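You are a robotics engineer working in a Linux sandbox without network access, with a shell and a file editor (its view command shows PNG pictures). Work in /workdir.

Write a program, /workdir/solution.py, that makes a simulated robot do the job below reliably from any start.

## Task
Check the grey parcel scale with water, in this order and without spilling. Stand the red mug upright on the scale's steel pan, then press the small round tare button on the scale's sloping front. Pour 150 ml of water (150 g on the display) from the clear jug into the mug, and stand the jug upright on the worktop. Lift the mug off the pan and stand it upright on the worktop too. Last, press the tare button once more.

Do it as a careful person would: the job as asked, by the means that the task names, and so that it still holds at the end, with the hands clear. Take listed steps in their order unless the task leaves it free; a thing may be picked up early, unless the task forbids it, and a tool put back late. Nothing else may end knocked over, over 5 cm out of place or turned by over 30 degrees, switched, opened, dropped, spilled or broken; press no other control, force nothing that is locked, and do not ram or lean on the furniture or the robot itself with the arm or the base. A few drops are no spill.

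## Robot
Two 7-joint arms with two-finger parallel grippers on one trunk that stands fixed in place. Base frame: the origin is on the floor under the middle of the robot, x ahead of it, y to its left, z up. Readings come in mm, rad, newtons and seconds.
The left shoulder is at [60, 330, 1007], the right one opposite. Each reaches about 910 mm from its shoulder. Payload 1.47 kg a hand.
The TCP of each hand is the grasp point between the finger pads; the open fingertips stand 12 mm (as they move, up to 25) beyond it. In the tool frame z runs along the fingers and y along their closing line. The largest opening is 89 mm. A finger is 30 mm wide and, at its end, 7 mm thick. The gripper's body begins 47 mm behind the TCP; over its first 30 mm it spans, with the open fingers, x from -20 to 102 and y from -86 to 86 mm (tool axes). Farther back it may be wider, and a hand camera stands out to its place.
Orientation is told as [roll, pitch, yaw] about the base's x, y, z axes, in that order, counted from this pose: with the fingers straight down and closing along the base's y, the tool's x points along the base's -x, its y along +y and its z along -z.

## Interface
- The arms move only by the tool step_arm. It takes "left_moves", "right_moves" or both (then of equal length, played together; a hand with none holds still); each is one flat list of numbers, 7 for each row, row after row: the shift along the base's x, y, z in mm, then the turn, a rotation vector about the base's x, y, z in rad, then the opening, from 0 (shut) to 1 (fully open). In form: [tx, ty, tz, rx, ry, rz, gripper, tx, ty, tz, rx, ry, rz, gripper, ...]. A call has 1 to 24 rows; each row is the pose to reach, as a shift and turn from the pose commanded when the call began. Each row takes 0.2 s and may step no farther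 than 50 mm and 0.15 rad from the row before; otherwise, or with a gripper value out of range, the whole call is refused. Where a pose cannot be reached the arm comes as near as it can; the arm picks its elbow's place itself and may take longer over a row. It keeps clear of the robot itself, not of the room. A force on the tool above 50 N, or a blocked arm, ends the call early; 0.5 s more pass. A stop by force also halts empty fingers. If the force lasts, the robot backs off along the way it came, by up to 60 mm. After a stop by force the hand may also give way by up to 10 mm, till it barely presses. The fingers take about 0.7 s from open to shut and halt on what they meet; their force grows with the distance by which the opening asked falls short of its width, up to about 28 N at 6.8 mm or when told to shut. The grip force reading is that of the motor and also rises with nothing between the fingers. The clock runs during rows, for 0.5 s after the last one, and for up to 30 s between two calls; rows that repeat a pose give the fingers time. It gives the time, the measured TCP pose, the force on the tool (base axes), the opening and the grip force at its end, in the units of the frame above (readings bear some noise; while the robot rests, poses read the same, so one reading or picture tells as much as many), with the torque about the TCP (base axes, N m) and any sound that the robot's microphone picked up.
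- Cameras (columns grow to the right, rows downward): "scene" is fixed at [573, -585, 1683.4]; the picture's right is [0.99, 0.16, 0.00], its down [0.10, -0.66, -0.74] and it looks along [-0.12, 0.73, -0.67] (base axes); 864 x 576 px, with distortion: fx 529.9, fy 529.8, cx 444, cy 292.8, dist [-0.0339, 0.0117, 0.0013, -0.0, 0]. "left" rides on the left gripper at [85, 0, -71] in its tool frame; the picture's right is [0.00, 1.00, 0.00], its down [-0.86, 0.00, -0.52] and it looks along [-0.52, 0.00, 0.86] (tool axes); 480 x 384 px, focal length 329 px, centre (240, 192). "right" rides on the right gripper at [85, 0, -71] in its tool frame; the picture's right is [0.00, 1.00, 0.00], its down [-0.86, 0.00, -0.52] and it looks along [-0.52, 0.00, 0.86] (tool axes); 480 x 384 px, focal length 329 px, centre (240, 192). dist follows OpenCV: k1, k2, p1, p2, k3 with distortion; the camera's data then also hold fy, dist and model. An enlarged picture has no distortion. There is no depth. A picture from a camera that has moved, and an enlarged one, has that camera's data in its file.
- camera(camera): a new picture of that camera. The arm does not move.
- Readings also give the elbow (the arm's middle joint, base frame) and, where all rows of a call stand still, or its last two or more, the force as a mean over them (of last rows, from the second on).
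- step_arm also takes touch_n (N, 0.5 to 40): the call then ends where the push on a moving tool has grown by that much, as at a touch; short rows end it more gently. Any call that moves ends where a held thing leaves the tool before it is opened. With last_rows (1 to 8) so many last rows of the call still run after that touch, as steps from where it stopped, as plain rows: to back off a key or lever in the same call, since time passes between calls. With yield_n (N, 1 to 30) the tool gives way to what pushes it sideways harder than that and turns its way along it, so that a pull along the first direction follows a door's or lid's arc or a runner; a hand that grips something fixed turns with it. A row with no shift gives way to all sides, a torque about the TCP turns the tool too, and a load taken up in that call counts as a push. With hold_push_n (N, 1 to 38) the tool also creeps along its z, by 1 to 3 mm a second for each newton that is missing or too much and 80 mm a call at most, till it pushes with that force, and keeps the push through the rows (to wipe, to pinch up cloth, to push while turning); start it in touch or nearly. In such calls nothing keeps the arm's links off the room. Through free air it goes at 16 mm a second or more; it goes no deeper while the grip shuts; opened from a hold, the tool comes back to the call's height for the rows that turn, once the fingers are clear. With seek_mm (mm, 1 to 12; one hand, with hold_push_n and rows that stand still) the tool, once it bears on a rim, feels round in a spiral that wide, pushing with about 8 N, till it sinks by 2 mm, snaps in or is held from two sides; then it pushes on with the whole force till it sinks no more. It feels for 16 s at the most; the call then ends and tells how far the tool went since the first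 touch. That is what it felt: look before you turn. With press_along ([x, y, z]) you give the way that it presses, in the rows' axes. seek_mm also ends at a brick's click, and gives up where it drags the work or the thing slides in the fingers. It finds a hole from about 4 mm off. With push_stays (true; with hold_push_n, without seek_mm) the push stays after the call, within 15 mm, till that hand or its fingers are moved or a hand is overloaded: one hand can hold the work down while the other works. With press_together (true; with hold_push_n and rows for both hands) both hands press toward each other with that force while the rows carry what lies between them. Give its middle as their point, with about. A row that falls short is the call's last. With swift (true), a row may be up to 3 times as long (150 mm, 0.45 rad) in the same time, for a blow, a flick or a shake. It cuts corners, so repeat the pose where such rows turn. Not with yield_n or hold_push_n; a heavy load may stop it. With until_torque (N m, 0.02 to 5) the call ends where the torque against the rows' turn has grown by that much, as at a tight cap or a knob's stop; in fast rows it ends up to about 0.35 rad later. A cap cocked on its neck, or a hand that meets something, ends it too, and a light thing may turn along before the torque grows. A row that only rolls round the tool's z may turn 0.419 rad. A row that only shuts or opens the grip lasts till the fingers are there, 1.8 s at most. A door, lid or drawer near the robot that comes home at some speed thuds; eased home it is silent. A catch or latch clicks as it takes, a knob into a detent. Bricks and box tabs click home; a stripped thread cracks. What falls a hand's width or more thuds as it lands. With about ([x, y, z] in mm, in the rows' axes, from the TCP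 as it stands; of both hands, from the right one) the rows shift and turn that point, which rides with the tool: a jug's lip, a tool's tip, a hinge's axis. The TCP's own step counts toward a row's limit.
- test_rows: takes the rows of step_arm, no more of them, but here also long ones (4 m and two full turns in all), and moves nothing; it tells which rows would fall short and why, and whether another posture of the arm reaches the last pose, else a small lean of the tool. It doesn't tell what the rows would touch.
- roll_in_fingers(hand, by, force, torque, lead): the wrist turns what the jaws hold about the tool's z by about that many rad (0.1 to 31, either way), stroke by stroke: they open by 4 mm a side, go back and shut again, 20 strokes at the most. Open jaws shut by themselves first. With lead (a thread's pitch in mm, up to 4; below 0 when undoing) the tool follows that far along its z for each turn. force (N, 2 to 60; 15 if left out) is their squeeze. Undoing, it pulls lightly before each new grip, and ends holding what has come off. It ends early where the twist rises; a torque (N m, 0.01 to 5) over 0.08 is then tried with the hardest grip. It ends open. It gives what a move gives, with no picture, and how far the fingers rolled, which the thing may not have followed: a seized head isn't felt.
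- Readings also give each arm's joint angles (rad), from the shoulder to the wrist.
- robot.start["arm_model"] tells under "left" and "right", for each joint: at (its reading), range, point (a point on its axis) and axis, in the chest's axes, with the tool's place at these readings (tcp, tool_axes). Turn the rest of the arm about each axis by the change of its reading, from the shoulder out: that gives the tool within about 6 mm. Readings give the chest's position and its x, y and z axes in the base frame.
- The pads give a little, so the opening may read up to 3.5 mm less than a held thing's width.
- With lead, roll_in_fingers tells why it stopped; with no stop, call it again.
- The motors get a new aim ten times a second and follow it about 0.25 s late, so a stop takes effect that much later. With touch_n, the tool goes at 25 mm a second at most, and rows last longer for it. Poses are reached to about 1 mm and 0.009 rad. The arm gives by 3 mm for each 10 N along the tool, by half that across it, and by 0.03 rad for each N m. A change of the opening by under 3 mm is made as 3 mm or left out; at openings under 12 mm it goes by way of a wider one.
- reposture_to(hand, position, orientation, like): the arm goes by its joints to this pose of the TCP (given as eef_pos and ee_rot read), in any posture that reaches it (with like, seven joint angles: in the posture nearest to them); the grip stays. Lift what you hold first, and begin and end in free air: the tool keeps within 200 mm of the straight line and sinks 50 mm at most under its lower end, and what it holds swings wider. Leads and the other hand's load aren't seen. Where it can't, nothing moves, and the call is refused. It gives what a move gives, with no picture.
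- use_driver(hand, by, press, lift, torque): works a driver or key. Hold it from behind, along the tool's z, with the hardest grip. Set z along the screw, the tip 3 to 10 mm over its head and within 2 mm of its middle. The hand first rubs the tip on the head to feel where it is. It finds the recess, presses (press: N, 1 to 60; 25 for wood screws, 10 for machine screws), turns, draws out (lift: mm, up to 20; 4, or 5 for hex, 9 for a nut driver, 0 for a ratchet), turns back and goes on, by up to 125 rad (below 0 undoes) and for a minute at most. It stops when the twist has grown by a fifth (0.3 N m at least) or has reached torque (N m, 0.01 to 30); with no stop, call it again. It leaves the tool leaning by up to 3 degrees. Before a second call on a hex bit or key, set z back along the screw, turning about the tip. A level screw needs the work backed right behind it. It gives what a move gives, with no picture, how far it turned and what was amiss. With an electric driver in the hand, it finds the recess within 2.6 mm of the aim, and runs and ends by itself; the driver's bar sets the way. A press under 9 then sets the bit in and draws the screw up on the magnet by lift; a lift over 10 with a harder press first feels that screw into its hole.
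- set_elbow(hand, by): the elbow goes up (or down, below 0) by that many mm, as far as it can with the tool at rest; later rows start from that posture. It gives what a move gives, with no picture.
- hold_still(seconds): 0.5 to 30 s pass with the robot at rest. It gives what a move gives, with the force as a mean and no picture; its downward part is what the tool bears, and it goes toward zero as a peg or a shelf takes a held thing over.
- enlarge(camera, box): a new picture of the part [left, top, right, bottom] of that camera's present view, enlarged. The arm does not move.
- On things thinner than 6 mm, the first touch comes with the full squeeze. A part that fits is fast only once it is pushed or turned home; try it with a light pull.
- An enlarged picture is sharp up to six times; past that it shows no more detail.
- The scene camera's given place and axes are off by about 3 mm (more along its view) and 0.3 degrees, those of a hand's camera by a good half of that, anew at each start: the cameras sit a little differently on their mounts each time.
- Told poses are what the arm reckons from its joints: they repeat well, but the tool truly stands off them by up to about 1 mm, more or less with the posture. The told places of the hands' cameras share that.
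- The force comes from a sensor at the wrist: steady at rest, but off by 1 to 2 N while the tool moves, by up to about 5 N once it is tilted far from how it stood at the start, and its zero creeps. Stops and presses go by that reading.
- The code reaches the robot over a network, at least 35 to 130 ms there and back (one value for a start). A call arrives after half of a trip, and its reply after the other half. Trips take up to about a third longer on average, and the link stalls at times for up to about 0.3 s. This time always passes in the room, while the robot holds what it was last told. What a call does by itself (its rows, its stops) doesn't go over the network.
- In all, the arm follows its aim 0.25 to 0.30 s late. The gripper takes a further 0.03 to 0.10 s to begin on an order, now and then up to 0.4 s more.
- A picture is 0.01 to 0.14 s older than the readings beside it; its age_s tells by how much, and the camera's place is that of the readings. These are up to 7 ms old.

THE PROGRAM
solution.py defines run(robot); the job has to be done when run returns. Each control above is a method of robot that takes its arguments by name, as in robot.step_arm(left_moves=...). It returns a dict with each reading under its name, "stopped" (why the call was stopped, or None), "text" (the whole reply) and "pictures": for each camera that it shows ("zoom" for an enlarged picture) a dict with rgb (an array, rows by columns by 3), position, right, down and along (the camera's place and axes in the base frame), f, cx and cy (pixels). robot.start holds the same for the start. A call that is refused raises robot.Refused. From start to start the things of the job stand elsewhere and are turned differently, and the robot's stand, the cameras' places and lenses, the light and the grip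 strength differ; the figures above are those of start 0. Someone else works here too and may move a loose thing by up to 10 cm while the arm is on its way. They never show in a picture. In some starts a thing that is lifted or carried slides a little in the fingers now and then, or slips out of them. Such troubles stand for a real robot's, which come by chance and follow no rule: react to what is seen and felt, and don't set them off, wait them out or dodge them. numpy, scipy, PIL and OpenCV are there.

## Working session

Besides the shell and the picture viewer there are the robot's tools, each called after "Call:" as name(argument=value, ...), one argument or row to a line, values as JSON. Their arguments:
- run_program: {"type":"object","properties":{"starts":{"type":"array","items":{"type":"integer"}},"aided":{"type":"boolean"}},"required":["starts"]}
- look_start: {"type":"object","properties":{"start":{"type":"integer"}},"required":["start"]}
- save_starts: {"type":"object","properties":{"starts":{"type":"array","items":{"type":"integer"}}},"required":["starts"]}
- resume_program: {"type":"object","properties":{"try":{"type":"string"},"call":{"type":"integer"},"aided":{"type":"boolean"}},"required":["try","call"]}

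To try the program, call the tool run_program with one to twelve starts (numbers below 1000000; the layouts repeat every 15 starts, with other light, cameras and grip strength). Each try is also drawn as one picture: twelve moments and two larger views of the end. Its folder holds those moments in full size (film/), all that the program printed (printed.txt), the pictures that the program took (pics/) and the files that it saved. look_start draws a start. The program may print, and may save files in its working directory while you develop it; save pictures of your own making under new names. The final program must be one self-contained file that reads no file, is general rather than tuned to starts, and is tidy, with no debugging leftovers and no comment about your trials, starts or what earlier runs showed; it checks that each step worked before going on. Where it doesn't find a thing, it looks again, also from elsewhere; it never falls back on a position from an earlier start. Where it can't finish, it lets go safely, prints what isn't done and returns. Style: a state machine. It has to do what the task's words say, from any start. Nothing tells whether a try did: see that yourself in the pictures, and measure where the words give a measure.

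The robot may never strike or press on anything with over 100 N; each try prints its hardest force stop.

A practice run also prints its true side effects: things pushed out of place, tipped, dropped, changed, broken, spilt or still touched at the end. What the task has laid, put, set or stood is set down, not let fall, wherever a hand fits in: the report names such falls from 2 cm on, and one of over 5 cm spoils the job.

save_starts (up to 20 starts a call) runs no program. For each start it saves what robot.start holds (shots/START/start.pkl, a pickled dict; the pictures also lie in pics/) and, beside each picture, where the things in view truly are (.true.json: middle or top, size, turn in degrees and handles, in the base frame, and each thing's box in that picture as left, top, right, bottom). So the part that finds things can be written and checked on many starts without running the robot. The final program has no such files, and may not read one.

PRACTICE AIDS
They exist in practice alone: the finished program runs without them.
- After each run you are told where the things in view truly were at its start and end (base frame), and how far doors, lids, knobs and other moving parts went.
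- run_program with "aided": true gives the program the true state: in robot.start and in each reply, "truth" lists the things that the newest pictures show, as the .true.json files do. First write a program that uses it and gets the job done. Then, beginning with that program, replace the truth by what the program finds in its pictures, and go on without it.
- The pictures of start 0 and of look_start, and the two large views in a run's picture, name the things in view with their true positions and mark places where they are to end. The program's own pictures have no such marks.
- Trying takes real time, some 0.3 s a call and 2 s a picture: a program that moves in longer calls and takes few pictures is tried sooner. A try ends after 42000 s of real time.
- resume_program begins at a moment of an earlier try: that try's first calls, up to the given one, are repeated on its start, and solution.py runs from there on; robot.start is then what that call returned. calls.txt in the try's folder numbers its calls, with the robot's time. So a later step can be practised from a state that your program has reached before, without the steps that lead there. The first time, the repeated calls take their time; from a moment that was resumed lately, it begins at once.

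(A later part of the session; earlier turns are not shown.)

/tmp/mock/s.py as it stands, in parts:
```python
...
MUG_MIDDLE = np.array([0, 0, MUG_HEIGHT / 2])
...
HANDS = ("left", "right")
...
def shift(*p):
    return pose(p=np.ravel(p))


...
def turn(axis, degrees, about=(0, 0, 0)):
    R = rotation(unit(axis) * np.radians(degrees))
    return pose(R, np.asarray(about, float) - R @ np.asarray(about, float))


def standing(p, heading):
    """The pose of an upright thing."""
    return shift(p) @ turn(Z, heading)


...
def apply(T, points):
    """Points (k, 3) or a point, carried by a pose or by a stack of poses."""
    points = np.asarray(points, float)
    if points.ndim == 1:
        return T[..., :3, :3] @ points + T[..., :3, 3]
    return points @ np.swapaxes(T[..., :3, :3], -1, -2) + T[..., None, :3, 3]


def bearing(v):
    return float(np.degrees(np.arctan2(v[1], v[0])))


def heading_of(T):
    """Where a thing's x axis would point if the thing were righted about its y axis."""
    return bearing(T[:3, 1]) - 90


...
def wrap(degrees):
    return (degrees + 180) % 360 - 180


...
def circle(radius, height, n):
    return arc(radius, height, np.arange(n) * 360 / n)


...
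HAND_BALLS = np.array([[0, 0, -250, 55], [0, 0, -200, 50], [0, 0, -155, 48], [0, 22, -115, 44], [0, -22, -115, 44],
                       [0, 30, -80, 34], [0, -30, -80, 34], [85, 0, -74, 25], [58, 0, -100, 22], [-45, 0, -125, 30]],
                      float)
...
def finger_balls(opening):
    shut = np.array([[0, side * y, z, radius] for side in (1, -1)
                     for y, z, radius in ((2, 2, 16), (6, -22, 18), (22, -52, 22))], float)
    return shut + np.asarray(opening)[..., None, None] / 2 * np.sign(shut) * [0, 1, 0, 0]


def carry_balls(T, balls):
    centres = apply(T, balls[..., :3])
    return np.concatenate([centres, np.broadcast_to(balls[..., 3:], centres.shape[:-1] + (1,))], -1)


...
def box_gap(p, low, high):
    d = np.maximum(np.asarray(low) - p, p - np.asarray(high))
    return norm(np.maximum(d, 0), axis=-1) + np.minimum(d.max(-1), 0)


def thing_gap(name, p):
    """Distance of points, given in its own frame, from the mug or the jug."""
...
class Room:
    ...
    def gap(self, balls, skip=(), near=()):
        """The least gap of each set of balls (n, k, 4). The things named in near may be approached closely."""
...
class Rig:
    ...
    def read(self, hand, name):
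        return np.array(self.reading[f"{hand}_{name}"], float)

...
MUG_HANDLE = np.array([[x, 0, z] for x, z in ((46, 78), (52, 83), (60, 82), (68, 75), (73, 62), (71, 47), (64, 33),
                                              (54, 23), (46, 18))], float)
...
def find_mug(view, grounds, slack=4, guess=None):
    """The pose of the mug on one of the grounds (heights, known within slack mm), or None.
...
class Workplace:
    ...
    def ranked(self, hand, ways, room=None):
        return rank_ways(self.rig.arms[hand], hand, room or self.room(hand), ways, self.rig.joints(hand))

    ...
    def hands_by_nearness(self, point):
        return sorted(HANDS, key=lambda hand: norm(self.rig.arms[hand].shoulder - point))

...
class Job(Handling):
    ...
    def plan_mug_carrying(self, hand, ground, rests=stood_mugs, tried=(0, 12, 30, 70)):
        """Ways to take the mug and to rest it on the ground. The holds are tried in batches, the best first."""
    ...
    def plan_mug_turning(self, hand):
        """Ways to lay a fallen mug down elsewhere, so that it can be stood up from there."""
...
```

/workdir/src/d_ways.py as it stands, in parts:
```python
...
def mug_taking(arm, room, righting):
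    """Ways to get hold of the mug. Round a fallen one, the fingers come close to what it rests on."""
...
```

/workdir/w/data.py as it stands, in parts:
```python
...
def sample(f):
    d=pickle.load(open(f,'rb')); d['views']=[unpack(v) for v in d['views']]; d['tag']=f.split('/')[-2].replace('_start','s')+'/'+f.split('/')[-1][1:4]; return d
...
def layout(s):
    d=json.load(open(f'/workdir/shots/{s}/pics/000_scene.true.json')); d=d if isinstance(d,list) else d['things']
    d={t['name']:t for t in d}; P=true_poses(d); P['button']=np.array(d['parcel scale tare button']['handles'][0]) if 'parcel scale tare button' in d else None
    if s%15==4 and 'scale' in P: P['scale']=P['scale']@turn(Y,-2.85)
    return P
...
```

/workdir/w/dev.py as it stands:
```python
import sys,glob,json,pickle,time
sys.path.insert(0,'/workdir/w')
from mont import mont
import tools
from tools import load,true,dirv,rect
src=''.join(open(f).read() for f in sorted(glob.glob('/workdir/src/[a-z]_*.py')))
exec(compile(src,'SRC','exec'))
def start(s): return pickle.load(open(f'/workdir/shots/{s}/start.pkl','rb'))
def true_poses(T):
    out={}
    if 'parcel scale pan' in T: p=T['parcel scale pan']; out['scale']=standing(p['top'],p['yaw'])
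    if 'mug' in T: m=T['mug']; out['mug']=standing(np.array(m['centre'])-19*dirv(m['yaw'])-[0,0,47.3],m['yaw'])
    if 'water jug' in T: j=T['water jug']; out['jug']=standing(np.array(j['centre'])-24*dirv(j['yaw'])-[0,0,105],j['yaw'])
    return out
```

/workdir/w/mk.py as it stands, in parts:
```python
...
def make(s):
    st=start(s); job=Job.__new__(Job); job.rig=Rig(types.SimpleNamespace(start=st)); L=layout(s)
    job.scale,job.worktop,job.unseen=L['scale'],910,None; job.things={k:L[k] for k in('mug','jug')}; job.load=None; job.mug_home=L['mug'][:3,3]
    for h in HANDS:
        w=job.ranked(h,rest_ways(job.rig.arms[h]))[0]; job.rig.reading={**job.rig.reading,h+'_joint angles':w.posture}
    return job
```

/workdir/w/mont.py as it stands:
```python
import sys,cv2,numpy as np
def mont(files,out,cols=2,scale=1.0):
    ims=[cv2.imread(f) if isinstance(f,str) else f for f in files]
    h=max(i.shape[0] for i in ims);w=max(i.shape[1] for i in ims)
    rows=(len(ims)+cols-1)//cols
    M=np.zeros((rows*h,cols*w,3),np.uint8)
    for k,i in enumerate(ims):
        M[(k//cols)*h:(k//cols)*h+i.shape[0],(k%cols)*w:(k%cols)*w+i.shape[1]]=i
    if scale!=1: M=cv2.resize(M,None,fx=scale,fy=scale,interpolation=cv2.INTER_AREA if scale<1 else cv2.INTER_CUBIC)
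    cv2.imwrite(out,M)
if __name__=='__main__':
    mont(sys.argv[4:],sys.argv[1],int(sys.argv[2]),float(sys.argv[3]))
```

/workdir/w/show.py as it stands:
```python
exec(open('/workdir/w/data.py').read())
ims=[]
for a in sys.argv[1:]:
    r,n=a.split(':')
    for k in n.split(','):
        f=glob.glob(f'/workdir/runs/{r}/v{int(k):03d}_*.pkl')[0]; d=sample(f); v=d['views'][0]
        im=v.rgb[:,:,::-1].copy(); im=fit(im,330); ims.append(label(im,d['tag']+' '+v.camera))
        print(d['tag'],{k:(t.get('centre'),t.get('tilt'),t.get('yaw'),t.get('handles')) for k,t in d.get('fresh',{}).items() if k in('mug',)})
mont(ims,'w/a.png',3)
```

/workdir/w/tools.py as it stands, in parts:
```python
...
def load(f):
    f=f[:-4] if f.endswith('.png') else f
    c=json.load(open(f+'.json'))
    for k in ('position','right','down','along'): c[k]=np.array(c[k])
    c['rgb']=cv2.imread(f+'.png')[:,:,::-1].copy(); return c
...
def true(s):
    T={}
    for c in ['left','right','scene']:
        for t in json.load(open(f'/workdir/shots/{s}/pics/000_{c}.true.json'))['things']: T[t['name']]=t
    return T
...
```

```bash
cd /workdir && cat w/mk.py; sed -n 1,100p src/j_mug.py; grep -l "slipped out" runs/*/printed.txt | while read f; do echo "$f: $(grep -B2 'slipped out' $f | grep -v '==' | cut -c1-110 | tr '\n' '|') $(grep LYING $f | head -1 | cut -c1-90)"; done; ls runs | wc -l
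```

```text
exec(open('/workdir/w/data.py').read())
import types
def make(s):
    st=start(s); job=Job.__new__(Job); job.rig=Rig(types.SimpleNamespace(start=st)); L=layout(s)
    job.scale,job.worktop,job.unseen=L['scale'],910,None; job.things={k:L[k] for k in('mug','jug')}; job.load=None; job.mug_home=L['mug'][:3,3]
    for h in HANDS:
        w=job.ranked(h,rest_ways(job.rig.arms[h]))[0]; job.rig.reading={**job.rig.reading,h+'_joint angles':w.posture}
    return job


# ---------------------------------------------------------------- finding the mug

MUG_HANDLE = np.array([[x, 0, z] for x, z in ((46, 78), (52, 83), (60, 82), (68, 75), (73, 62), (71, 47), (64, 33),
                                              (54, 23), (46, 18))], float)


def middle_height(tilt):
    """How high the middle of a tilted mug is over the ground."""
    return MUG_MIDDLE[2] * abs(np.cos(np.radians(tilt))) + MUG_RADIUS * np.sin(np.radians(tilt))


def mug_body(eye):
    """The white mouth in its red rim, and the outline of as much of the red wall as the eye sees."""
    curves, out = [], np.hypot(*eye[:2])
    mouth_seen = (eye[2] - MUG_HEIGHT) / norm(eye - MUG_HEIGHT * Z)
    if mouth_seen > 0.05:
        curves += [Curve(circle(MUG_RADIUS - 1, MUG_HEIGHT, 28), sign, weight * min(mouth_seen / 0.3, 1))
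                   for sign, weight in (("red rim at right", 1), ("white at left", 0.4))]
    if out > MUG_RADIUS:
        near, half = bearing(eye), np.degrees(np.arccos(MUG_RADIUS / out))
        across = np.linspace(-0.8, 0.8, 9) * half
        outline = [apply(turn(Z, near + k * half), stroke([MUG_RADIUS, 0, a], [MUG_RADIUS, 0, b], 7))
                   for k, a, b in ((1, 0, MUG_HEIGHT), (-1, MUG_HEIGHT, 0))]
        outline += [arc(MUG_RADIUS - 1.5, 3, near + across if eye[2] > 0 else near + 180 - across),
                    arc(MUG_RADIUS - 1, MUG_HEIGHT, near - across)]
        weight = min(3 * (out - MUG_RADIUS) / norm(eye - MUG_MIDDLE), 1)
        curves += [Curve(points, "red at left", weight) for points in outline]
    return curves


def with_handle(view, fit, guess):
    """The fit, turned about its axis till the handle lies on red beside the body, or shows in relief before it."""
    body, middle = fit.pose, apply(fit.pose, MUG_MIDDLE)
    turned = variants(body, body, np.outer(np.arange(0, 360, 4), [0, 0, 0, 0, 0, 1]))
    points = apply(turned, MUG_HANDLE)
    rays = points[..., None, :] + np.linspace(-130, 130, 26)[:, None] * unit(points - view.eye)[..., None, :]
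    rays = apply(inv(body), rays) - MUG_MIDDLE
    in_body = (np.hypot(rays[..., 0], rays[..., 1]) < MUG_RADIUS + 3) & (np.abs(rays[..., 2]) < MUG_MIDDLE[2] + 3)
    seen = ~in_body[..., :13].any(-1) & view.sees(points.reshape(-1, 3), spare=-8).reshape(points.shape[:2])
    pixels, mm = view.project(points), view.pixels_per_mm(middle)
    red, around = (view.sample("redness", pixels, blur * mm) for blur in (1.5, 9))
    across = mm * unit(np.gradient(pixels, axis=1)[..., ::-1] * [1, -1] + 1e-9)
    shades, reds = (np.array([view.sample(layer, pixels + k * across, 1.5 * mm) for k in (-10, -3, 3, 10)])
                    for layer in ("brightness", "redness"))
    relief = np.tanh(np.abs(shades[[0, 3]] - shades[[1, 2]]).min(0) / 0.2) * reds[[0, 3]].min(0)
    score = (seen * np.where(in_body.any(-1), 0.6 * relief - 0.07, red - np.maximum(around, 0.25))).mean(1)
    # The handle can't be in the ground, and that of a lying mug rolls down to it.
    score -= points[..., 2].min(1) < middle[2] - middle_height(lean_of(body))
    score -= 0.15 * (lean_of(body) > 84) * np.abs(turned[:, 2, 0] + 0.42)
    if guess is not None:
        unmoved = norm(body[:3, 3] - guess[:3, 3]) < 12
        score += (0.08 if unmoved else 0.02) * turned[:, :3, 0] @ guess[:3, 0]
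    score = (np.roll(score, 1) + score + np.roll(score, -1)) / 3
    return Fit(turned[score.argmax()], fit.score + 0.2 * score.max(), fit.share)


def red_patches(view):
    """The rays through the middles of the largest red patches."""
    red = cv2.morphologyEx((view.layer("redness") > 0.5).astype(np.uint8), cv2.MORPH_CLOSE, np.ones((5, 5)))
    hulls = [cv2.convexHull(c) for c in cv2.findContours(red, cv2.RETR_EXTERNAL, cv2.CHAIN_APPROX_SIMPLE)[0]]
    hulls = sorted((hull for hull in hulls if cv2.contourArea(hull) > 100), key=cv2.contourArea)
    return [view.ray(cv2.minAreaRect(hull)[0]) for hull in hulls[-3:]]


def fit_mug(view, start, slack, reach=50):
    """The mug's body within reach mm of the pose start and about slack mm of its height.

    A fallen mug may point elsewhere than the start does, and one that leans on something may have any tilt.
    """
    fallen, leaning = has_fallen(start), has_fallen(start) and abs(lean_of(start) - 90) > 5
    frame, slack = standing(apply(start, MUG_MIDDLE), bearing(start[:3, 2])), slack + 6 * leaning
    extent = [reach, reach, 0, 0, 15 * leaning, 15 * fallen]
    offset = scatter([view], mug_body, start, frame, extent, reach ** 2 // 3, 5, 1, MUG_MIDDLE)[0]
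    return settle([view], mug_body, start, frame, [4, 4, slack, 0, 8 * leaning, 8 * fallen], narrowing(5, 1.5, 10),
                  [FREE, FREE, slack, 1, FREE, FREE], offset)


def find_mug(view, grounds, slack=4, guess=None):
    """The pose of the mug on one of the grounds (heights, known within slack mm), or None.

    With a guess at its pose, it is also looked for lying and leaning.
    """
    def starts(tilt, azimuths):
        for ray, ground, azimuth in itertools.product(red_patches(view), grounds, azimuths):
            middle = view.eye + ray * (ground + middle_height(tilt) + 5 - view.eye[2]) / min(ray[2], -0.1) - 5 * Z
            yield standing(middle, azimuth) @ turn(Y, tilt) @ shift(-MUG_MIDDLE)

    fits = [fit_mug(view, start, slack) for start in starts(0, [0])]
    if guess is not None:
        fits += [fit_mug(view, guess, slack, reach) for reach in (20, 110)]
        if not best_fit(fits, 0.7 if has_fallen(guess) else 0.55):
            fits += [fit_mug(view, start, slack) for tilt in (90, 50) for start in starts(tilt, range(0, 360, 30))]
    fits = [fit for fit in fits if fit.score > 0.36 and not has_fallen(fit.pose)
            or fit.score > 0.55 and fit.share > 0.6 and lean_of(fit.pose) > 25]
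    best = best_fit([with_handle(view, fit, guess) for fit in fits], 0)
    return best and best.pose


runs/023_start8/printed.txt: [  63.5| 133]   stop: stopped in row 6 (left hand): the held thing left the tool; the commanded pose is now th|[  66.7| 137]    release F [0.2 0.3 0.5] unladen -0.0 z 1021.9|standing the mug in its place: the mug has slipped out of the fingers| [  84.1| 192]   v22 find_mug scene [623.5 -17.  947.4] -127 LYING ERR [-32.1 -32.2  16.7] 
runs/029_start216/printed.txt: [  43.4|  87]   stop: stopped in row 5 (left hand): the held thing left the tool; the commanded pose is now th|[  46.2|  89]    release F [ 0.1  0.1 -0.3] unladen 0.1 z 1017.2|standing the mug in its place: the mug has slipped out of the fingers| 
runs/032_start306/printed.txt: The display shows 150 g.|standing the jug on the worktop: a move of the left arm was refused: row 1 steps farther than a row can; nothi|standing the mug in its place: the mug has slipped out of the fingers| 
runs/033_start301/printed.txt: [  39.1|  60]   stop: stopped in row 6 (left hand): the held thing left the tool; the commanded pose is now th|[  43.4|  61]    release F [0.1 0.1 0.3] unladen 0.3 z 955.7|taking the mug: the mug has slipped out of the fingers| 
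runs/034_start308/printed.txt: [ 222.1|1411]   stop: stopped in row 6 (left hand): the held thing left the tool; the commanded pose is now th|[ 226.3|1413]    release F [ 0.4 -1.7  0.6] unladen 0.1 z 1058.8|taking the mug: the mug has slipped out of the fingers| 
runs/034_start317/printed.txt: [ 128.9| 173]   stop: stopped in row 6 (left hand): the held thing left the tool; the commanded pose is now th|[ 132.7| 174]    release F [-0.6  0.1  0.7] unladen -0.7 z 953.6|taking the mug: the mug has slipped out of the fingers| 
runs/035_start306/printed.txt: [  41.3|  60]   stop: stopped in row 4 (left hand): the held thing left the tool; the commanded pose is now th|[  44.2|  62]    release F [0.1 0.4 0.2] unladen -0.1 z 1007.3|standing the mug in its place: the mug has slipped out of the fingers| [  54.9|  78]   v14 find_mug left [573.6  48.8 949.8] -249 LYING ERR [ 13.8 -47.   56.1] 9
91
```

```bash
cd /workdir && cat w/data.py; cat > w/t_306.py <<'EOF'
exec(open('/workdir/w/mk.py').read())
job=make(6); S=job.scale
d=sample('/workdir/runs/035_start306/v014_find_mug.pkl'); T=find_mug(d['views'][0],*d['args'])
print(T.round(2), apply(inv(S),apply(T,MUG_MIDDLE)), wrap(bearing(T[:3,2])-heading_of(S)), apply(inv(S),job.things['jug'][:3,3]), wrap(heading_of(job.things['jug'])-heading_of(S)))
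job.things['mug']=T; job.parked=set(HANDS)
for hand in HANDS:
    room=job.room(hand); arm=job.rig.arms[hand]
    for righting in (True,False):
        W=mug_taking(arm,room,righting); H=job.ranked(hand,W); print(hand,righting,len(W),len(H))
        if hand=='left':
          for w in W:
            b=carry_balls(w.take,HAND_BALLS)[None]; t=carry_balls(w.take,finger_balls(w.opening))[None]
            names=['jug','scale','worktop','beside']
            allk=['pole','worktop','scale',*room.BOXES,'mug','jug']
            print('   ',w.opening,w.take[:3,2].round(2),{n:(round(room.gap(b,[k for k in allk if k!=n])[0]),round(room.gap(t,[k for k in allk if k!=n])[0])) for n in names})
    print(hand,[len(x) for x in (job.plan_mug_carrying(hand,'scale'),job.plan_mug_carrying(hand,'worktop'),job.plan_mug_carrying(hand,'worktop',laid_mugs),job.plan_mug_turning(hand))])
EOF
timeout 300 python3 w/t_306.py; python3 w/show.py 035_start306:14,15
```

```text
exec(open('/workdir/w/dev.py').read())
np.set_printoptions(precision=1,suppress=True,linewidth=220)
def unpack(d):
    v=View.__new__(View); v.__dict__.update(d); v.rgb=cv2.imdecode(d['rgb'],1); v.layers={}; return v
def sample(f):
    d=pickle.load(open(f,'rb')); d['views']=[unpack(v) for v in d['views']]; d['tag']=f.split('/')[-2].replace('_start','s')+'/'+f.split('/')[-1][1:4]; return d
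def files(name,runs='0[1-9]*'): return sorted(glob.glob(f'/workdir/runs/{runs}/v???_{name}.pkl'))
def draw(v,P,col=(0,255,0),im=None,k=1):
    im=cv2.resize(v.rgb[:,:,::-1],None,fx=k,fy=k,interpolation=cv2.INTER_CUBIC) if im is None else im
    for u in v.project(np.reshape(P,(-1,3))):
        if np.all(np.abs(u)<5000): cv2.circle(im,tuple(int(round(a)) for a in (u*k-.5)*16),14,col,-1,cv2.LINE_AA,4)
    return im
def fit(im,h=256):
    return cv2.resize(im,(int(im.shape[1]*h/im.shape[0]),h),interpolation=cv2.INTER_AREA)
def label(im,t): cv2.putText(im,t,(3,12),0,.42,(0,0,0),3); cv2.putText(im,t,(3,12),0,.42,(0,255,255)); return im
_ME={}
def calibrate(d):
    if d.get('corrected'): return d
    s=int(d['tag'].split('s')[1].split('/')[0])
    for v in d['views']:
        if v.camera in HANDS:
            if (s,v.camera) not in _ME: _ME[s,v.camera]=mount_error(start(s)['pictures'][v.camera])
            v.place=v.place@inv(CAMERA_MOUNT)@shift(-_ME[s,v.camera])@CAMERA_MOUNT
    return d
def layout(s):
    d=json.load(open(f'/workdir/shots/{s}/pics/000_scene.true.json')); d=d if isinstance(d,list) else d['things']
    d={t['name']:t for t in d}; P=true_poses(d); P['button']=np.array(d['parcel scale tare button']['handles'][0]) if 'parcel scale tare button' in d else None
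    if s%15==4 and 'scale' in P: P['scale']=P['scale']@turn(Y,-2.85)
    return P
def start_of(d): return int(d['tag'].split('s')[1].split('/')[0])
[[ -0.8  -0.4  -0.4 573.6]
 [ -0.3  -0.2   0.9  48.8]
 [ -0.4   0.9   0.  949.8]
 [  0.    0.    0.    1. ]] [  47.6 -276.2  -65.2] 156.27177864838836 [ -93.2 -387.5 -105. ] 50.0
left True 13 2
    89 [ 0.4  0.1 -0.9] {'jug': (-18, 19), 'scale': (66, 17), 'worktop': (68, 5), 'beside': (141, 112)}
    89 [ 0.3  0.1 -0.9] {'jug': (-12, 18), 'scale': (65, 15), 'worktop': (75, 10), 'beside': (131, 104)}
    89 [ 0.2  0.1 -1. ] {'jug': (-7, 18), 'scale': (63, 14), 'worktop': (82, 16), 'beside': (121, 96)}
    89 [ 0.1  0.  -1. ] {'jug': (-1, 17), 'scale': (60, 13), 'worktop': (86, 22), 'beside': (111, 90)}
    89 [-0.1 -0.  -1. ] {'jug': (9, 15), 'scale': (53, 11), 'worktop': (87, 22), 'beside': (102, 85)}
    89 [-0.2 -0.1 -1. ] {'jug': (19, 14), 'scale': (45, 4), 'worktop': (82, 17), 'beside': (90, 80)}
    89 [-0.3 -0.1 -1. ] {'jug': (28, 14), 'scale': (35, 2), 'worktop': (76, 11), 'beside': (78, 77)}
    89 [-0.4 -0.1 -0.9] {'jug': (37, 17), 'scale': (26, -7), 'worktop': (69, 6), 'beside': (66, 74)}
    89 [ 0.2 -0.1 -1. ] {'jug': (-25, 9), 'scale': (46, 14), 'worktop': (75, 16), 'beside': (127, 102)}
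    89 [ 0.1 -0.1 -1. ] {'jug': (-17, 4), 'scale': (42, 12), 'worktop': (76, 22), 'beside': (120, 98)}
    89 [-0.1 -0.2 -1. ] {'jug': (9, -1), 'scale': (34, 2), 'worktop': (75, 17), 'beside': (104, 90)}
    89 [-0.2 -0.3 -0.9] {'jug': (20, 5), 'scale': (30, 0), 'worktop': (73, 11), 'beside': (90, 83)}
    89 [-0.3 -0.3 -0.9] {'jug': (29, 6), 'scale': (21, -11), 'worktop': (68, 6), 'beside': (82, 83)}
left False 41 7
    89 [ 0.   0.4 -0.9] {'jug': (4, 25), 'scale': (69, 14), 'worktop': (77, 16), 'beside': (110, 87)}
    89 [-0.1  0.3 -0.9] {'jug': (16, 23), 'scale': (63, 13), 'worktop': (81, 21), 'beside': (100, 80)}
    89 [-0.2  0.3 -0.9] {'jug': (28, 22), 'scale': (55, 11), 'worktop': (82, 22), 'beside': (89, 74)}
    89 [-0.3  0.3 -0.9] {'jug': (40, 21), 'scale': (47, 8), 'worktop': (77, 17), 'beside': (75, 70)}
    89 [-0.4  0.2 -0.9] {'jug': (47, 22), 'scale': (38, 4), 'worktop': (72, 11), 'beside': (62, 66)}
    89 [ 0.3  0.3 -0.9] {'jug': (-16, 23), 'scale': (80, 17), 'worktop': (67, 5), 'beside': (135, 107)}
    89 [ 0.2  0.3 -0.9] {'jug': (-4, 22), 'scale': (76, 15), 'worktop': (74, 10), 'beside': (125, 99)}
    89 [ 0.1  0.2 -1. ] {'jug': (7, 22), 'scale': (70, 14), 'worktop': (80, 16), 'beside': (115, 91)}
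    89 [ 0.   0.2 -1. ] {'jug': (17, 22), 'scale': (63, 13), 'worktop': (85, 22), 'beside': (105, 85)}
    89 [-0.1  0.1 -1. ] {'jug': (24, 21), 'scale': (55, 11), 'worktop': (86, 22), 'beside': (95, 79)}
    89 [-0.2  0.1 -1. ] {'jug': (30, 21), 'scale': (47, 6), 'worktop': (81, 17), 'beside': (82, 74)}
    89 [-0.3  0.1 -0.9] {'jug': (37, 21), 'scale': (38, 4), 'worktop': (75, 11), 'beside': (68, 71)}
    89 [-0.4  0.  -0.9] {'jug': (45, 22), 'scale': (28, -6), 'worktop': (68, 6), 'beside': (56, 68)}
    89 [ 0.4  0.1 -0.9] {'jug': (-18, 19), 'scale': (66, 17), 'worktop': (68, 5), 'beside': (141, 112)}
    89 [ 0.3  0.1 -0.9] {'jug': (-12, 18), 'scale': (65, 15), 'worktop': (75, 10), 'beside': (131, 104)}
    89 [ 0.2  0.1 -1. ] {'jug': (-7, 18), 'scale': (63, 14), 'worktop': (82, 16), 'beside': (121, 96)}
    89 [ 0.1  0.  -1. ] {'jug': (-1, 17), 'scale': (60, 13), 'worktop': (86, 22), 'beside': (111, 90)}
    89 [-0.1 -0.  -1. ] {'jug': (9, 15), 'scale': (53, 11), 'worktop': (87, 22), 'beside': (102, 85)}
    89 [-0.2 -0.1 -1. ] {'jug': (19, 14), 'scale': (45, 4), 'worktop': (82, 17), 'beside': (90, 80)}
    89 [-0.3 -0.1 -1. ] {'jug': (28, 14), 'scale': (35, 2), 'worktop': (76, 11), 'beside': (78, 77)}
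    89 [-0.4 -0.1 -0.9] {'jug': (37, 17), 'scale': (26, -7), 'worktop': (69, 6), 'beside': (66, 74)}
    89 [ 0.4  0.1 -0.9] {'jug': (-32, 19), 'scale': (79, 17), 'worktop': (68, 5), 'beside': (141, 112)}
    89 [ 0.3  0.1 -0.9] {'jug': (-18, 18), 'scale': (74, 15), 'worktop': (75, 10), 'beside': (131, 104)}
    89 [ 0.2  0.1 -1. ] {'jug': (-7, 18), 'scale': (68, 14), 'worktop': (82, 16), 'beside': (121, 96)}
    89 [ 0.1  0.  -1. ] {'jug': (-1, 17), 'scale': (61, 13), 'worktop': (86, 22), 'beside': (111, 90)}
    89 [-0.1 -0.  -1. ] {'jug': (9, 15), 'scale': (53, 11), 'worktop': (87, 22), 'beside': (102, 85)}
    89 [-0.2 -0.1 -1. ] {'jug': (19, 14), 'scale': (45, 4), 'worktop': (82, 17), 'beside': (90, 80)}
    89 [-0.3 -0.1 -1. ] {'jug': (28, 14), 'scale': (35, 2), 'worktop': (76, 11), 'beside': (78, 77)}
    89 [-0.4 -0.1 -0.9] {'jug': (37, 17), 'scale': (26, -7), 'worktop': (69, 6), 'beside': (66, 74)}
    89 [ 0.2 -0.1 -1. ] {'jug': (-25, 9), 'scale': (46, 14), 'worktop': (75, 16), 'beside': (127, 102)}
    89 [ 0.1 -0.1 -1. ] {'jug': (-17, 4), 'scale': (42, 12), 'worktop': (76, 22), 'beside': (120, 98)}
    89 [-0.1 -0.2 -1. ] {'jug': (9, -1), 'scale': (34, 2), 'worktop': (75, 17), 'beside': (104, 90)}
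    89 [-0.2 -0.3 -0.9] {'jug': (20, 5), 'scale': (30, 0), 'worktop': (73, 11), 'beside': (90, 83)}
    89 [-0.3 -0.3 -0.9] {'jug': (29, 6), 'scale': (21, -11), 'worktop': (68, 6), 'beside': (82, 83)}
    89 [ 0.5 -0.  -0.9] {'jug': (-37, 11), 'scale': (75, 17), 'worktop': (67, 5), 'beside': (146, 114)}
    89 [ 0.2 -0.1 -1. ] {'jug': (-25, 9), 'scale': (64, 14), 'worktop': (80, 16), 'beside': (127, 102)}
    89 [ 0.1 -0.1 -1. ] {'jug': (-15, 7), 'scale': (57, 13), 'worktop': (85, 22), 'beside': (118, 96)}
    89 [ 0.  -0.2 -1. ] {'jug': (-2, 6), 'scale': (49, 9), 'worktop': (86, 22), 'beside': (110, 91)}
    89 [-0.1 -0.2 -1. ] {'jug': (11, 4), 'scale': (41, 3), 'worktop': (81, 17), 'beside': (101, 87)}
    89 [-0.2 -0.3 -0.9] {'jug': (20, 5), 'scale': (32, 0), 'worktop': (75, 11), 'beside': (90, 83)}
    89 [-0.3 -0.3 -0.9] {'jug': (30, 9), 'scale': (22, -10), 'worktop': (68, 6), 'beside': (80, 81)}
left [0, 0, 0, 0]
right True 13 0
right False 41 2
right [0, 0, 0, 0]
035s306/014 {'mug': ([542.0, 89.0, 941.0], 89, -159.0, [[495.0, 79.0, 917.0]])}
035s306/015 {'mug': ([542.0, 89.0, 941.0], 89, -159.0, [[495.0, 79.0, 917.0]])}
```

View /workdir/w/a.png

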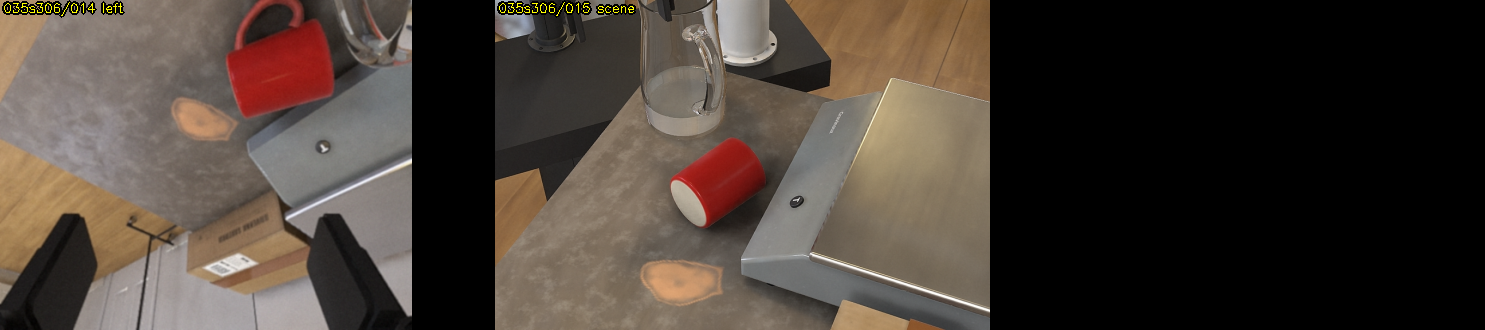

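```bash
cd /workdir && cat w/dev.py; nproc; cat > w/t_lie2.py <<'EOF'
exec(open('/workdir/w/mk.py').read())
def shell(T): return np.c_[apply(T,np.vstack([circle(39,z,16) for z in(0,30,60,95)]+[MUG_HANDLE])),np.zeros(73)][None]
def cases(job,s,n):
    rng=np.random.default_rng(100+s); S=job.scale; J=job.things['jug']; home=apply(inv(S),job.mug_home)
    for i in range(n):
        for _ in range(3000):
            x,y=home[:2]+rng.normal(0,60,2)+[-40,10]
            T=standing(apply(S,[x,y,0])*[1,1,0]+Z*949,rng.uniform(0,360))@turn(Y,90)@turn(Z,rng.choice([-65,65]))@shift(-MUG_MIDDLE)
            job.things['mug']=T; r=job.room('left'); g=r.gap(shell(T),('mug','worktop','jug'))[0]
            p=apply(inv(J),shell(T)[0,:,:3]); gj=min((np.hypot(p[:,0],p[:,1])-62).min(),box_gap(p,(0,-10,55),(85,10,195)).min())
            if g>0 and gj>0: break
        yield T,(x,y)
def solve(job):
    ok=''; S=job.scale
    for rnd in range(3):
        for (ground,rests),hand in itertools.product((('scale',stood_mugs),('worktop',stood_mugs),('worktop',laid_mugs)),job.hands_by_nearness(S[:3,3])):
            job.parked=set(HANDS); W=job.plan_mug_carrying(hand,ground) if rests is stood_mugs else job.plan_mug_turning(hand)
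            if W: ok+='%s%s%.0f'%(hand[0],ground[0] if rests is stood_mugs else 'L',W[0].cost); break
        if not W:
            n=[len(mug_taking(job.rig.arms['left'],job.room('left'),False))]+[len(job.ranked(h,mug_taking(job.rig.arms[h],job.room(h),False))) for h in HANDS]
            return ok+'-FAIL%s'%n
        if rests is stood_mugs: return ok
        job.things['mug']=W[0].put@W[0].held
    return ok+'-FAIL'
if __name__=='__main__':
  for s in eval(sys.argv[1]):
    job=make(s); S=job.scale; out=[]
    for i,(T,(x,y)) in enumerate(list(cases(job,s,int(sys.argv[2])))):
        job.things['mug']=T; t=time.process_time(); ok=solve(job)
        out.append('%d:%s'%(i,ok)+('(%d,%d,%d jug %d)'%(x,y,wrap(bearing(T[:3,2])-heading_of(S)),thing_gap('jug',apply(inv(job.things['jug']),shell(T)[0,:,:3])).min()) if '-' in ok else '')+'/%.0fs'%(time.process_time()-t))
    print(s,*out,flush=True)
EOF
export OMP_NUM_THREADS=1; (timeout 570 python3 w/t_lie2.py "range(0,15,2)" 8 > /tmp/l0.txt 2>&1 & timeout 570 python3 w/t_lie2.py "range(1,15,2)" 8 > /tmp/l1.txt 2>&1; wait); cat /tmp/l0.txt /tmp/l1.txt
```

```text
import sys,glob,json,pickle,time
sys.path.insert(0,'/workdir/w')
from mont import mont
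import tools
from tools import load,true,dirv,rect
src=''.join(open(f).read() for f in sorted(glob.glob('/workdir/src/[a-z]_*.py')))
exec(compile(src,'SRC','exec'))
def start(s): return pickle.load(open(f'/workdir/shots/{s}/start.pkl','rb'))
def true_poses(T):
    out={}
    if 'parcel scale pan' in T: p=T['parcel scale pan']; out['scale']=standing(p['top'],p['yaw'])
    if 'mug' in T: m=T['mug']; out['mug']=standing(np.array(m['centre'])-19*dirv(m['yaw'])-[0,0,47.3],m['yaw'])
    if 'water jug' in T: j=T['water jug']; out['jug']=standing(np.array(j['centre'])-24*dirv(j['yaw'])-[0,0,105],j['yaw'])
    return out
2
0 0:ls4/1s 1:ls4/2s 2:ls3/1s 3:ls3/3s 4:ls4/1s 5:ls5/1s 6:ls4/2s 7:ls4/1s
2 0:-FAIL[0, 0, 0](122,-251,5 jug 55)/2s 1:rw4/12s 2:lL4ls6/11s 3:rL2rw4/29s 4:ls4/1s 5:rL2rw4/20s 6:lL6ls5/5s 7:rL3rw4/34s
4 0:ls4/1s 1:ls4/1s 2:ls4/2s 3:ls4/2s 4:lL2ls3/50s 5:ls4/1s 6:-FAIL[40, 6, 10](139,-334,66 jug 17)/8s 7:ls4/1s
6 0:ls5/1s 1:ls5/1s 2:ls4/1s 3:ls3/2s 4:ls5/1s 5:lL3ls3/25s 6:-FAIL[40, 0, 0](34,-360,42 jug 8)/3s 7:ls4/1s
8 0:rL2ls3/17s 1:ls5/1s 2:rs7/1s 3:lL2ls4/14s 4:ls4/1s 5:ls4/1s 6:ls6/0s 7:-FAIL[37, 4, 10](132,-332,88 jug 2)/8s
10 0:ls3/1s 1:ls4/2s 2:lL3ls3/14s 3:ls4/0s 4:ls4/1s 5:ls5/1s 6:ls5/1s 7:ls5/1s
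12 0:rs3/3s 1:ls7/1s 2:ls5/1s 3:-FAIL[40, 1, 6](16,-311,84 jug 14)/5s 4:ls4/1s 5:ls4/1s 6:rs4/2s 7:rs3/4s
14 0:rL2rs6/17s 1:-FAIL[37, 0, 0](174,-326,84 jug 29)/3s 2:-FAIL[37, 0, 0](173,-259,104 jug 35)/3s 3:-FAIL[37, 7, 14](118,-419,-17 jug 3)/11s 4:rw4/6s 5:rL4rs7/21s 6:rs7/2s 7:rw6/4s
1 0:ls6/0s 1:ls4/1s 2:ls6/0s 3:ls4/1s 4:lL4ls4/23s 5:ls4/0s 6:-FAIL[1, 0, 0](79,-285,177 jug 4)/2s 7:lL3ls4/13s
3 0:rL3rw4/33s 1:rL3rw4/34s 2:rL4rw4/26s 3:rw6/9s 4:rL3rw4/24s 5:-FAIL[38, 0, 3](151,-329,145 jug 8)/3s 6:ls5/0s 7:rL7ls5/28s
5 0:-FAIL[37, 2, 4](113,-306,-105 jug 7)/5s 1:ls5/2s 2:ls3/2s 3:ls4/3s 4:ls4/1s 5:ls3/3s 6:rs6/2s 7:lw5/8s
7 0:ls3/2s 1:ls6/1s 2:ls3/2s 3:ls4/2s 4:ls4/1s 5:ls4/1s 6:ls4/2s 7:ls6/1s
9 0:lL5ls4/48s 1:ls4/1s 2:ls5/1s 3:ls3/2s 4:-FAIL[40, 8, 9](125,-362,75 jug 10)/8s 5:ls3/2s 6:ls3/2s 7:ls4/2s
11 0:ls3/2s 1:ls4/2s 2:-FAIL[37, 7, 7](90,-381,-120 jug 4)/6s 3:ls5/1s 4:ls4/2s 5:ls4/2s 6:ls3/3s 7:ls5/1s
13 0:ls4/0s 1:ls8/0s 2:rw5/12s 3:rw4/9s 4:rL2ls5/16s 5:-FAIL[37, 0, 0](160,-319,-168 jug 16)/3s 6:rL4rw5/25s 7:-FAIL[37, 0, 0](148,-274,-62 jug 4)/2s
```

```bash
cd /workdir && cat > /tmp/t.py <<'EOF'
exec(open('/workdir/w/mk.py').read())
for s in range(15):
    L=layout(s); S=L['scale']; d=json.load(open(f'/workdir/shots/{s}/pics/000_scene.true.json')); d=d if isinstance(d,list) else d['things']; d={t['name']:t for t in d}
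    w=d.get('short worktop')
    print(s,'mug',apply(inv(S),L['mug'][:3,3])[:2].round(),'jug',apply(inv(S),L['jug'][:3,3])[:2].round(),round(wrap(heading_of(L['jug'])-heading_of(S))),'top',w and (apply(inv(S),w['top'])[:2].round(),w['size'],wrap(w['yaw']-heading_of(S))),'robot',apply(inv(S),[0,0,0])[:2].round(),round(heading_of(S)))
EOF
python3 /tmp/t.py
```

```text
0 mug [ 192. -316.] jug [  16. -349.] -150 top (array([ 221., -146.]), [560.0, 480.0], 90.0) robot [-150. -735.] -45
1 mug [ 186. -313.] jug [  49. -438.] 86 top None robot [-253. -735.] -45
2 mug [ 198. -313.] jug [ -39. -305.] -117 top (array([ 145., -145.]), [560.0, 480.0], 90.0) robot [-325. -735.] -45
3 mug [ 191. -317.] jug [  21. -357.] 99 top None robot [-301. -735.] -45
4 mug [ 200. -307.] jug [   1. -356.] -151 top (array([ 226., -145.]), [560.0, 480.0], 90.0) robot [-239. -685.] -45
5 mug [ 210. -307.] jug [ -25. -303.] -157 top (array([ 178., -132.]), [560.0, 480.0], 90.0) robot [ 158. -872.] -90
6 mug [ 131. -304.] jug [ -93. -387.] 50 top (array([ 140., -146.]), [560.0, 480.0], 90.0) robot [-280. -735.] -45
7 mug [ 191. -315.] jug [ -11. -320.] -152 top (array([ 222., -146.]), [560.0, 480.0], 90.0) robot [-148. -685.] -45
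8 mug [ 199. -295.] jug [  40. -417.] 157 top (array([ 200., -145.]), [560.0, 480.0], 90.0) robot [-270. -684.] -45
9 mug [ 161. -333.] jug [  -1. -393.] 112 top (array([ 211., -145.]), [560.0, 480.0], 90.0) robot [  91. -685.] -90
10 mug [ 189. -301.] jug [  -0. -411.] 147 top (array([ 138., -145.]), [560.0, 480.0], 90.0) robot [-282. -685.] -45
11 mug [ 188. -336.] jug [ -44. -362.] -58 top (array([ 178., -125.]), [560.0, 480.0], 90.0) robot [ 108. -715.] -90
12 mug [ 164. -327.] jug [-126. -301.] -87 top None robot [-347. -685.] -45
13 mug [ 187. -336.] jug [  37. -352.] 156 top (array([ 148., -145.]), [560.0, 480.0], 90.0) robot [-272. -685.] -45
14 mug [ 206. -321.] jug [  45. -316.] -175 top (array([ 124., -145.]), [560.0, 480.0], 90.0) robot [-296. -685.] -45
```

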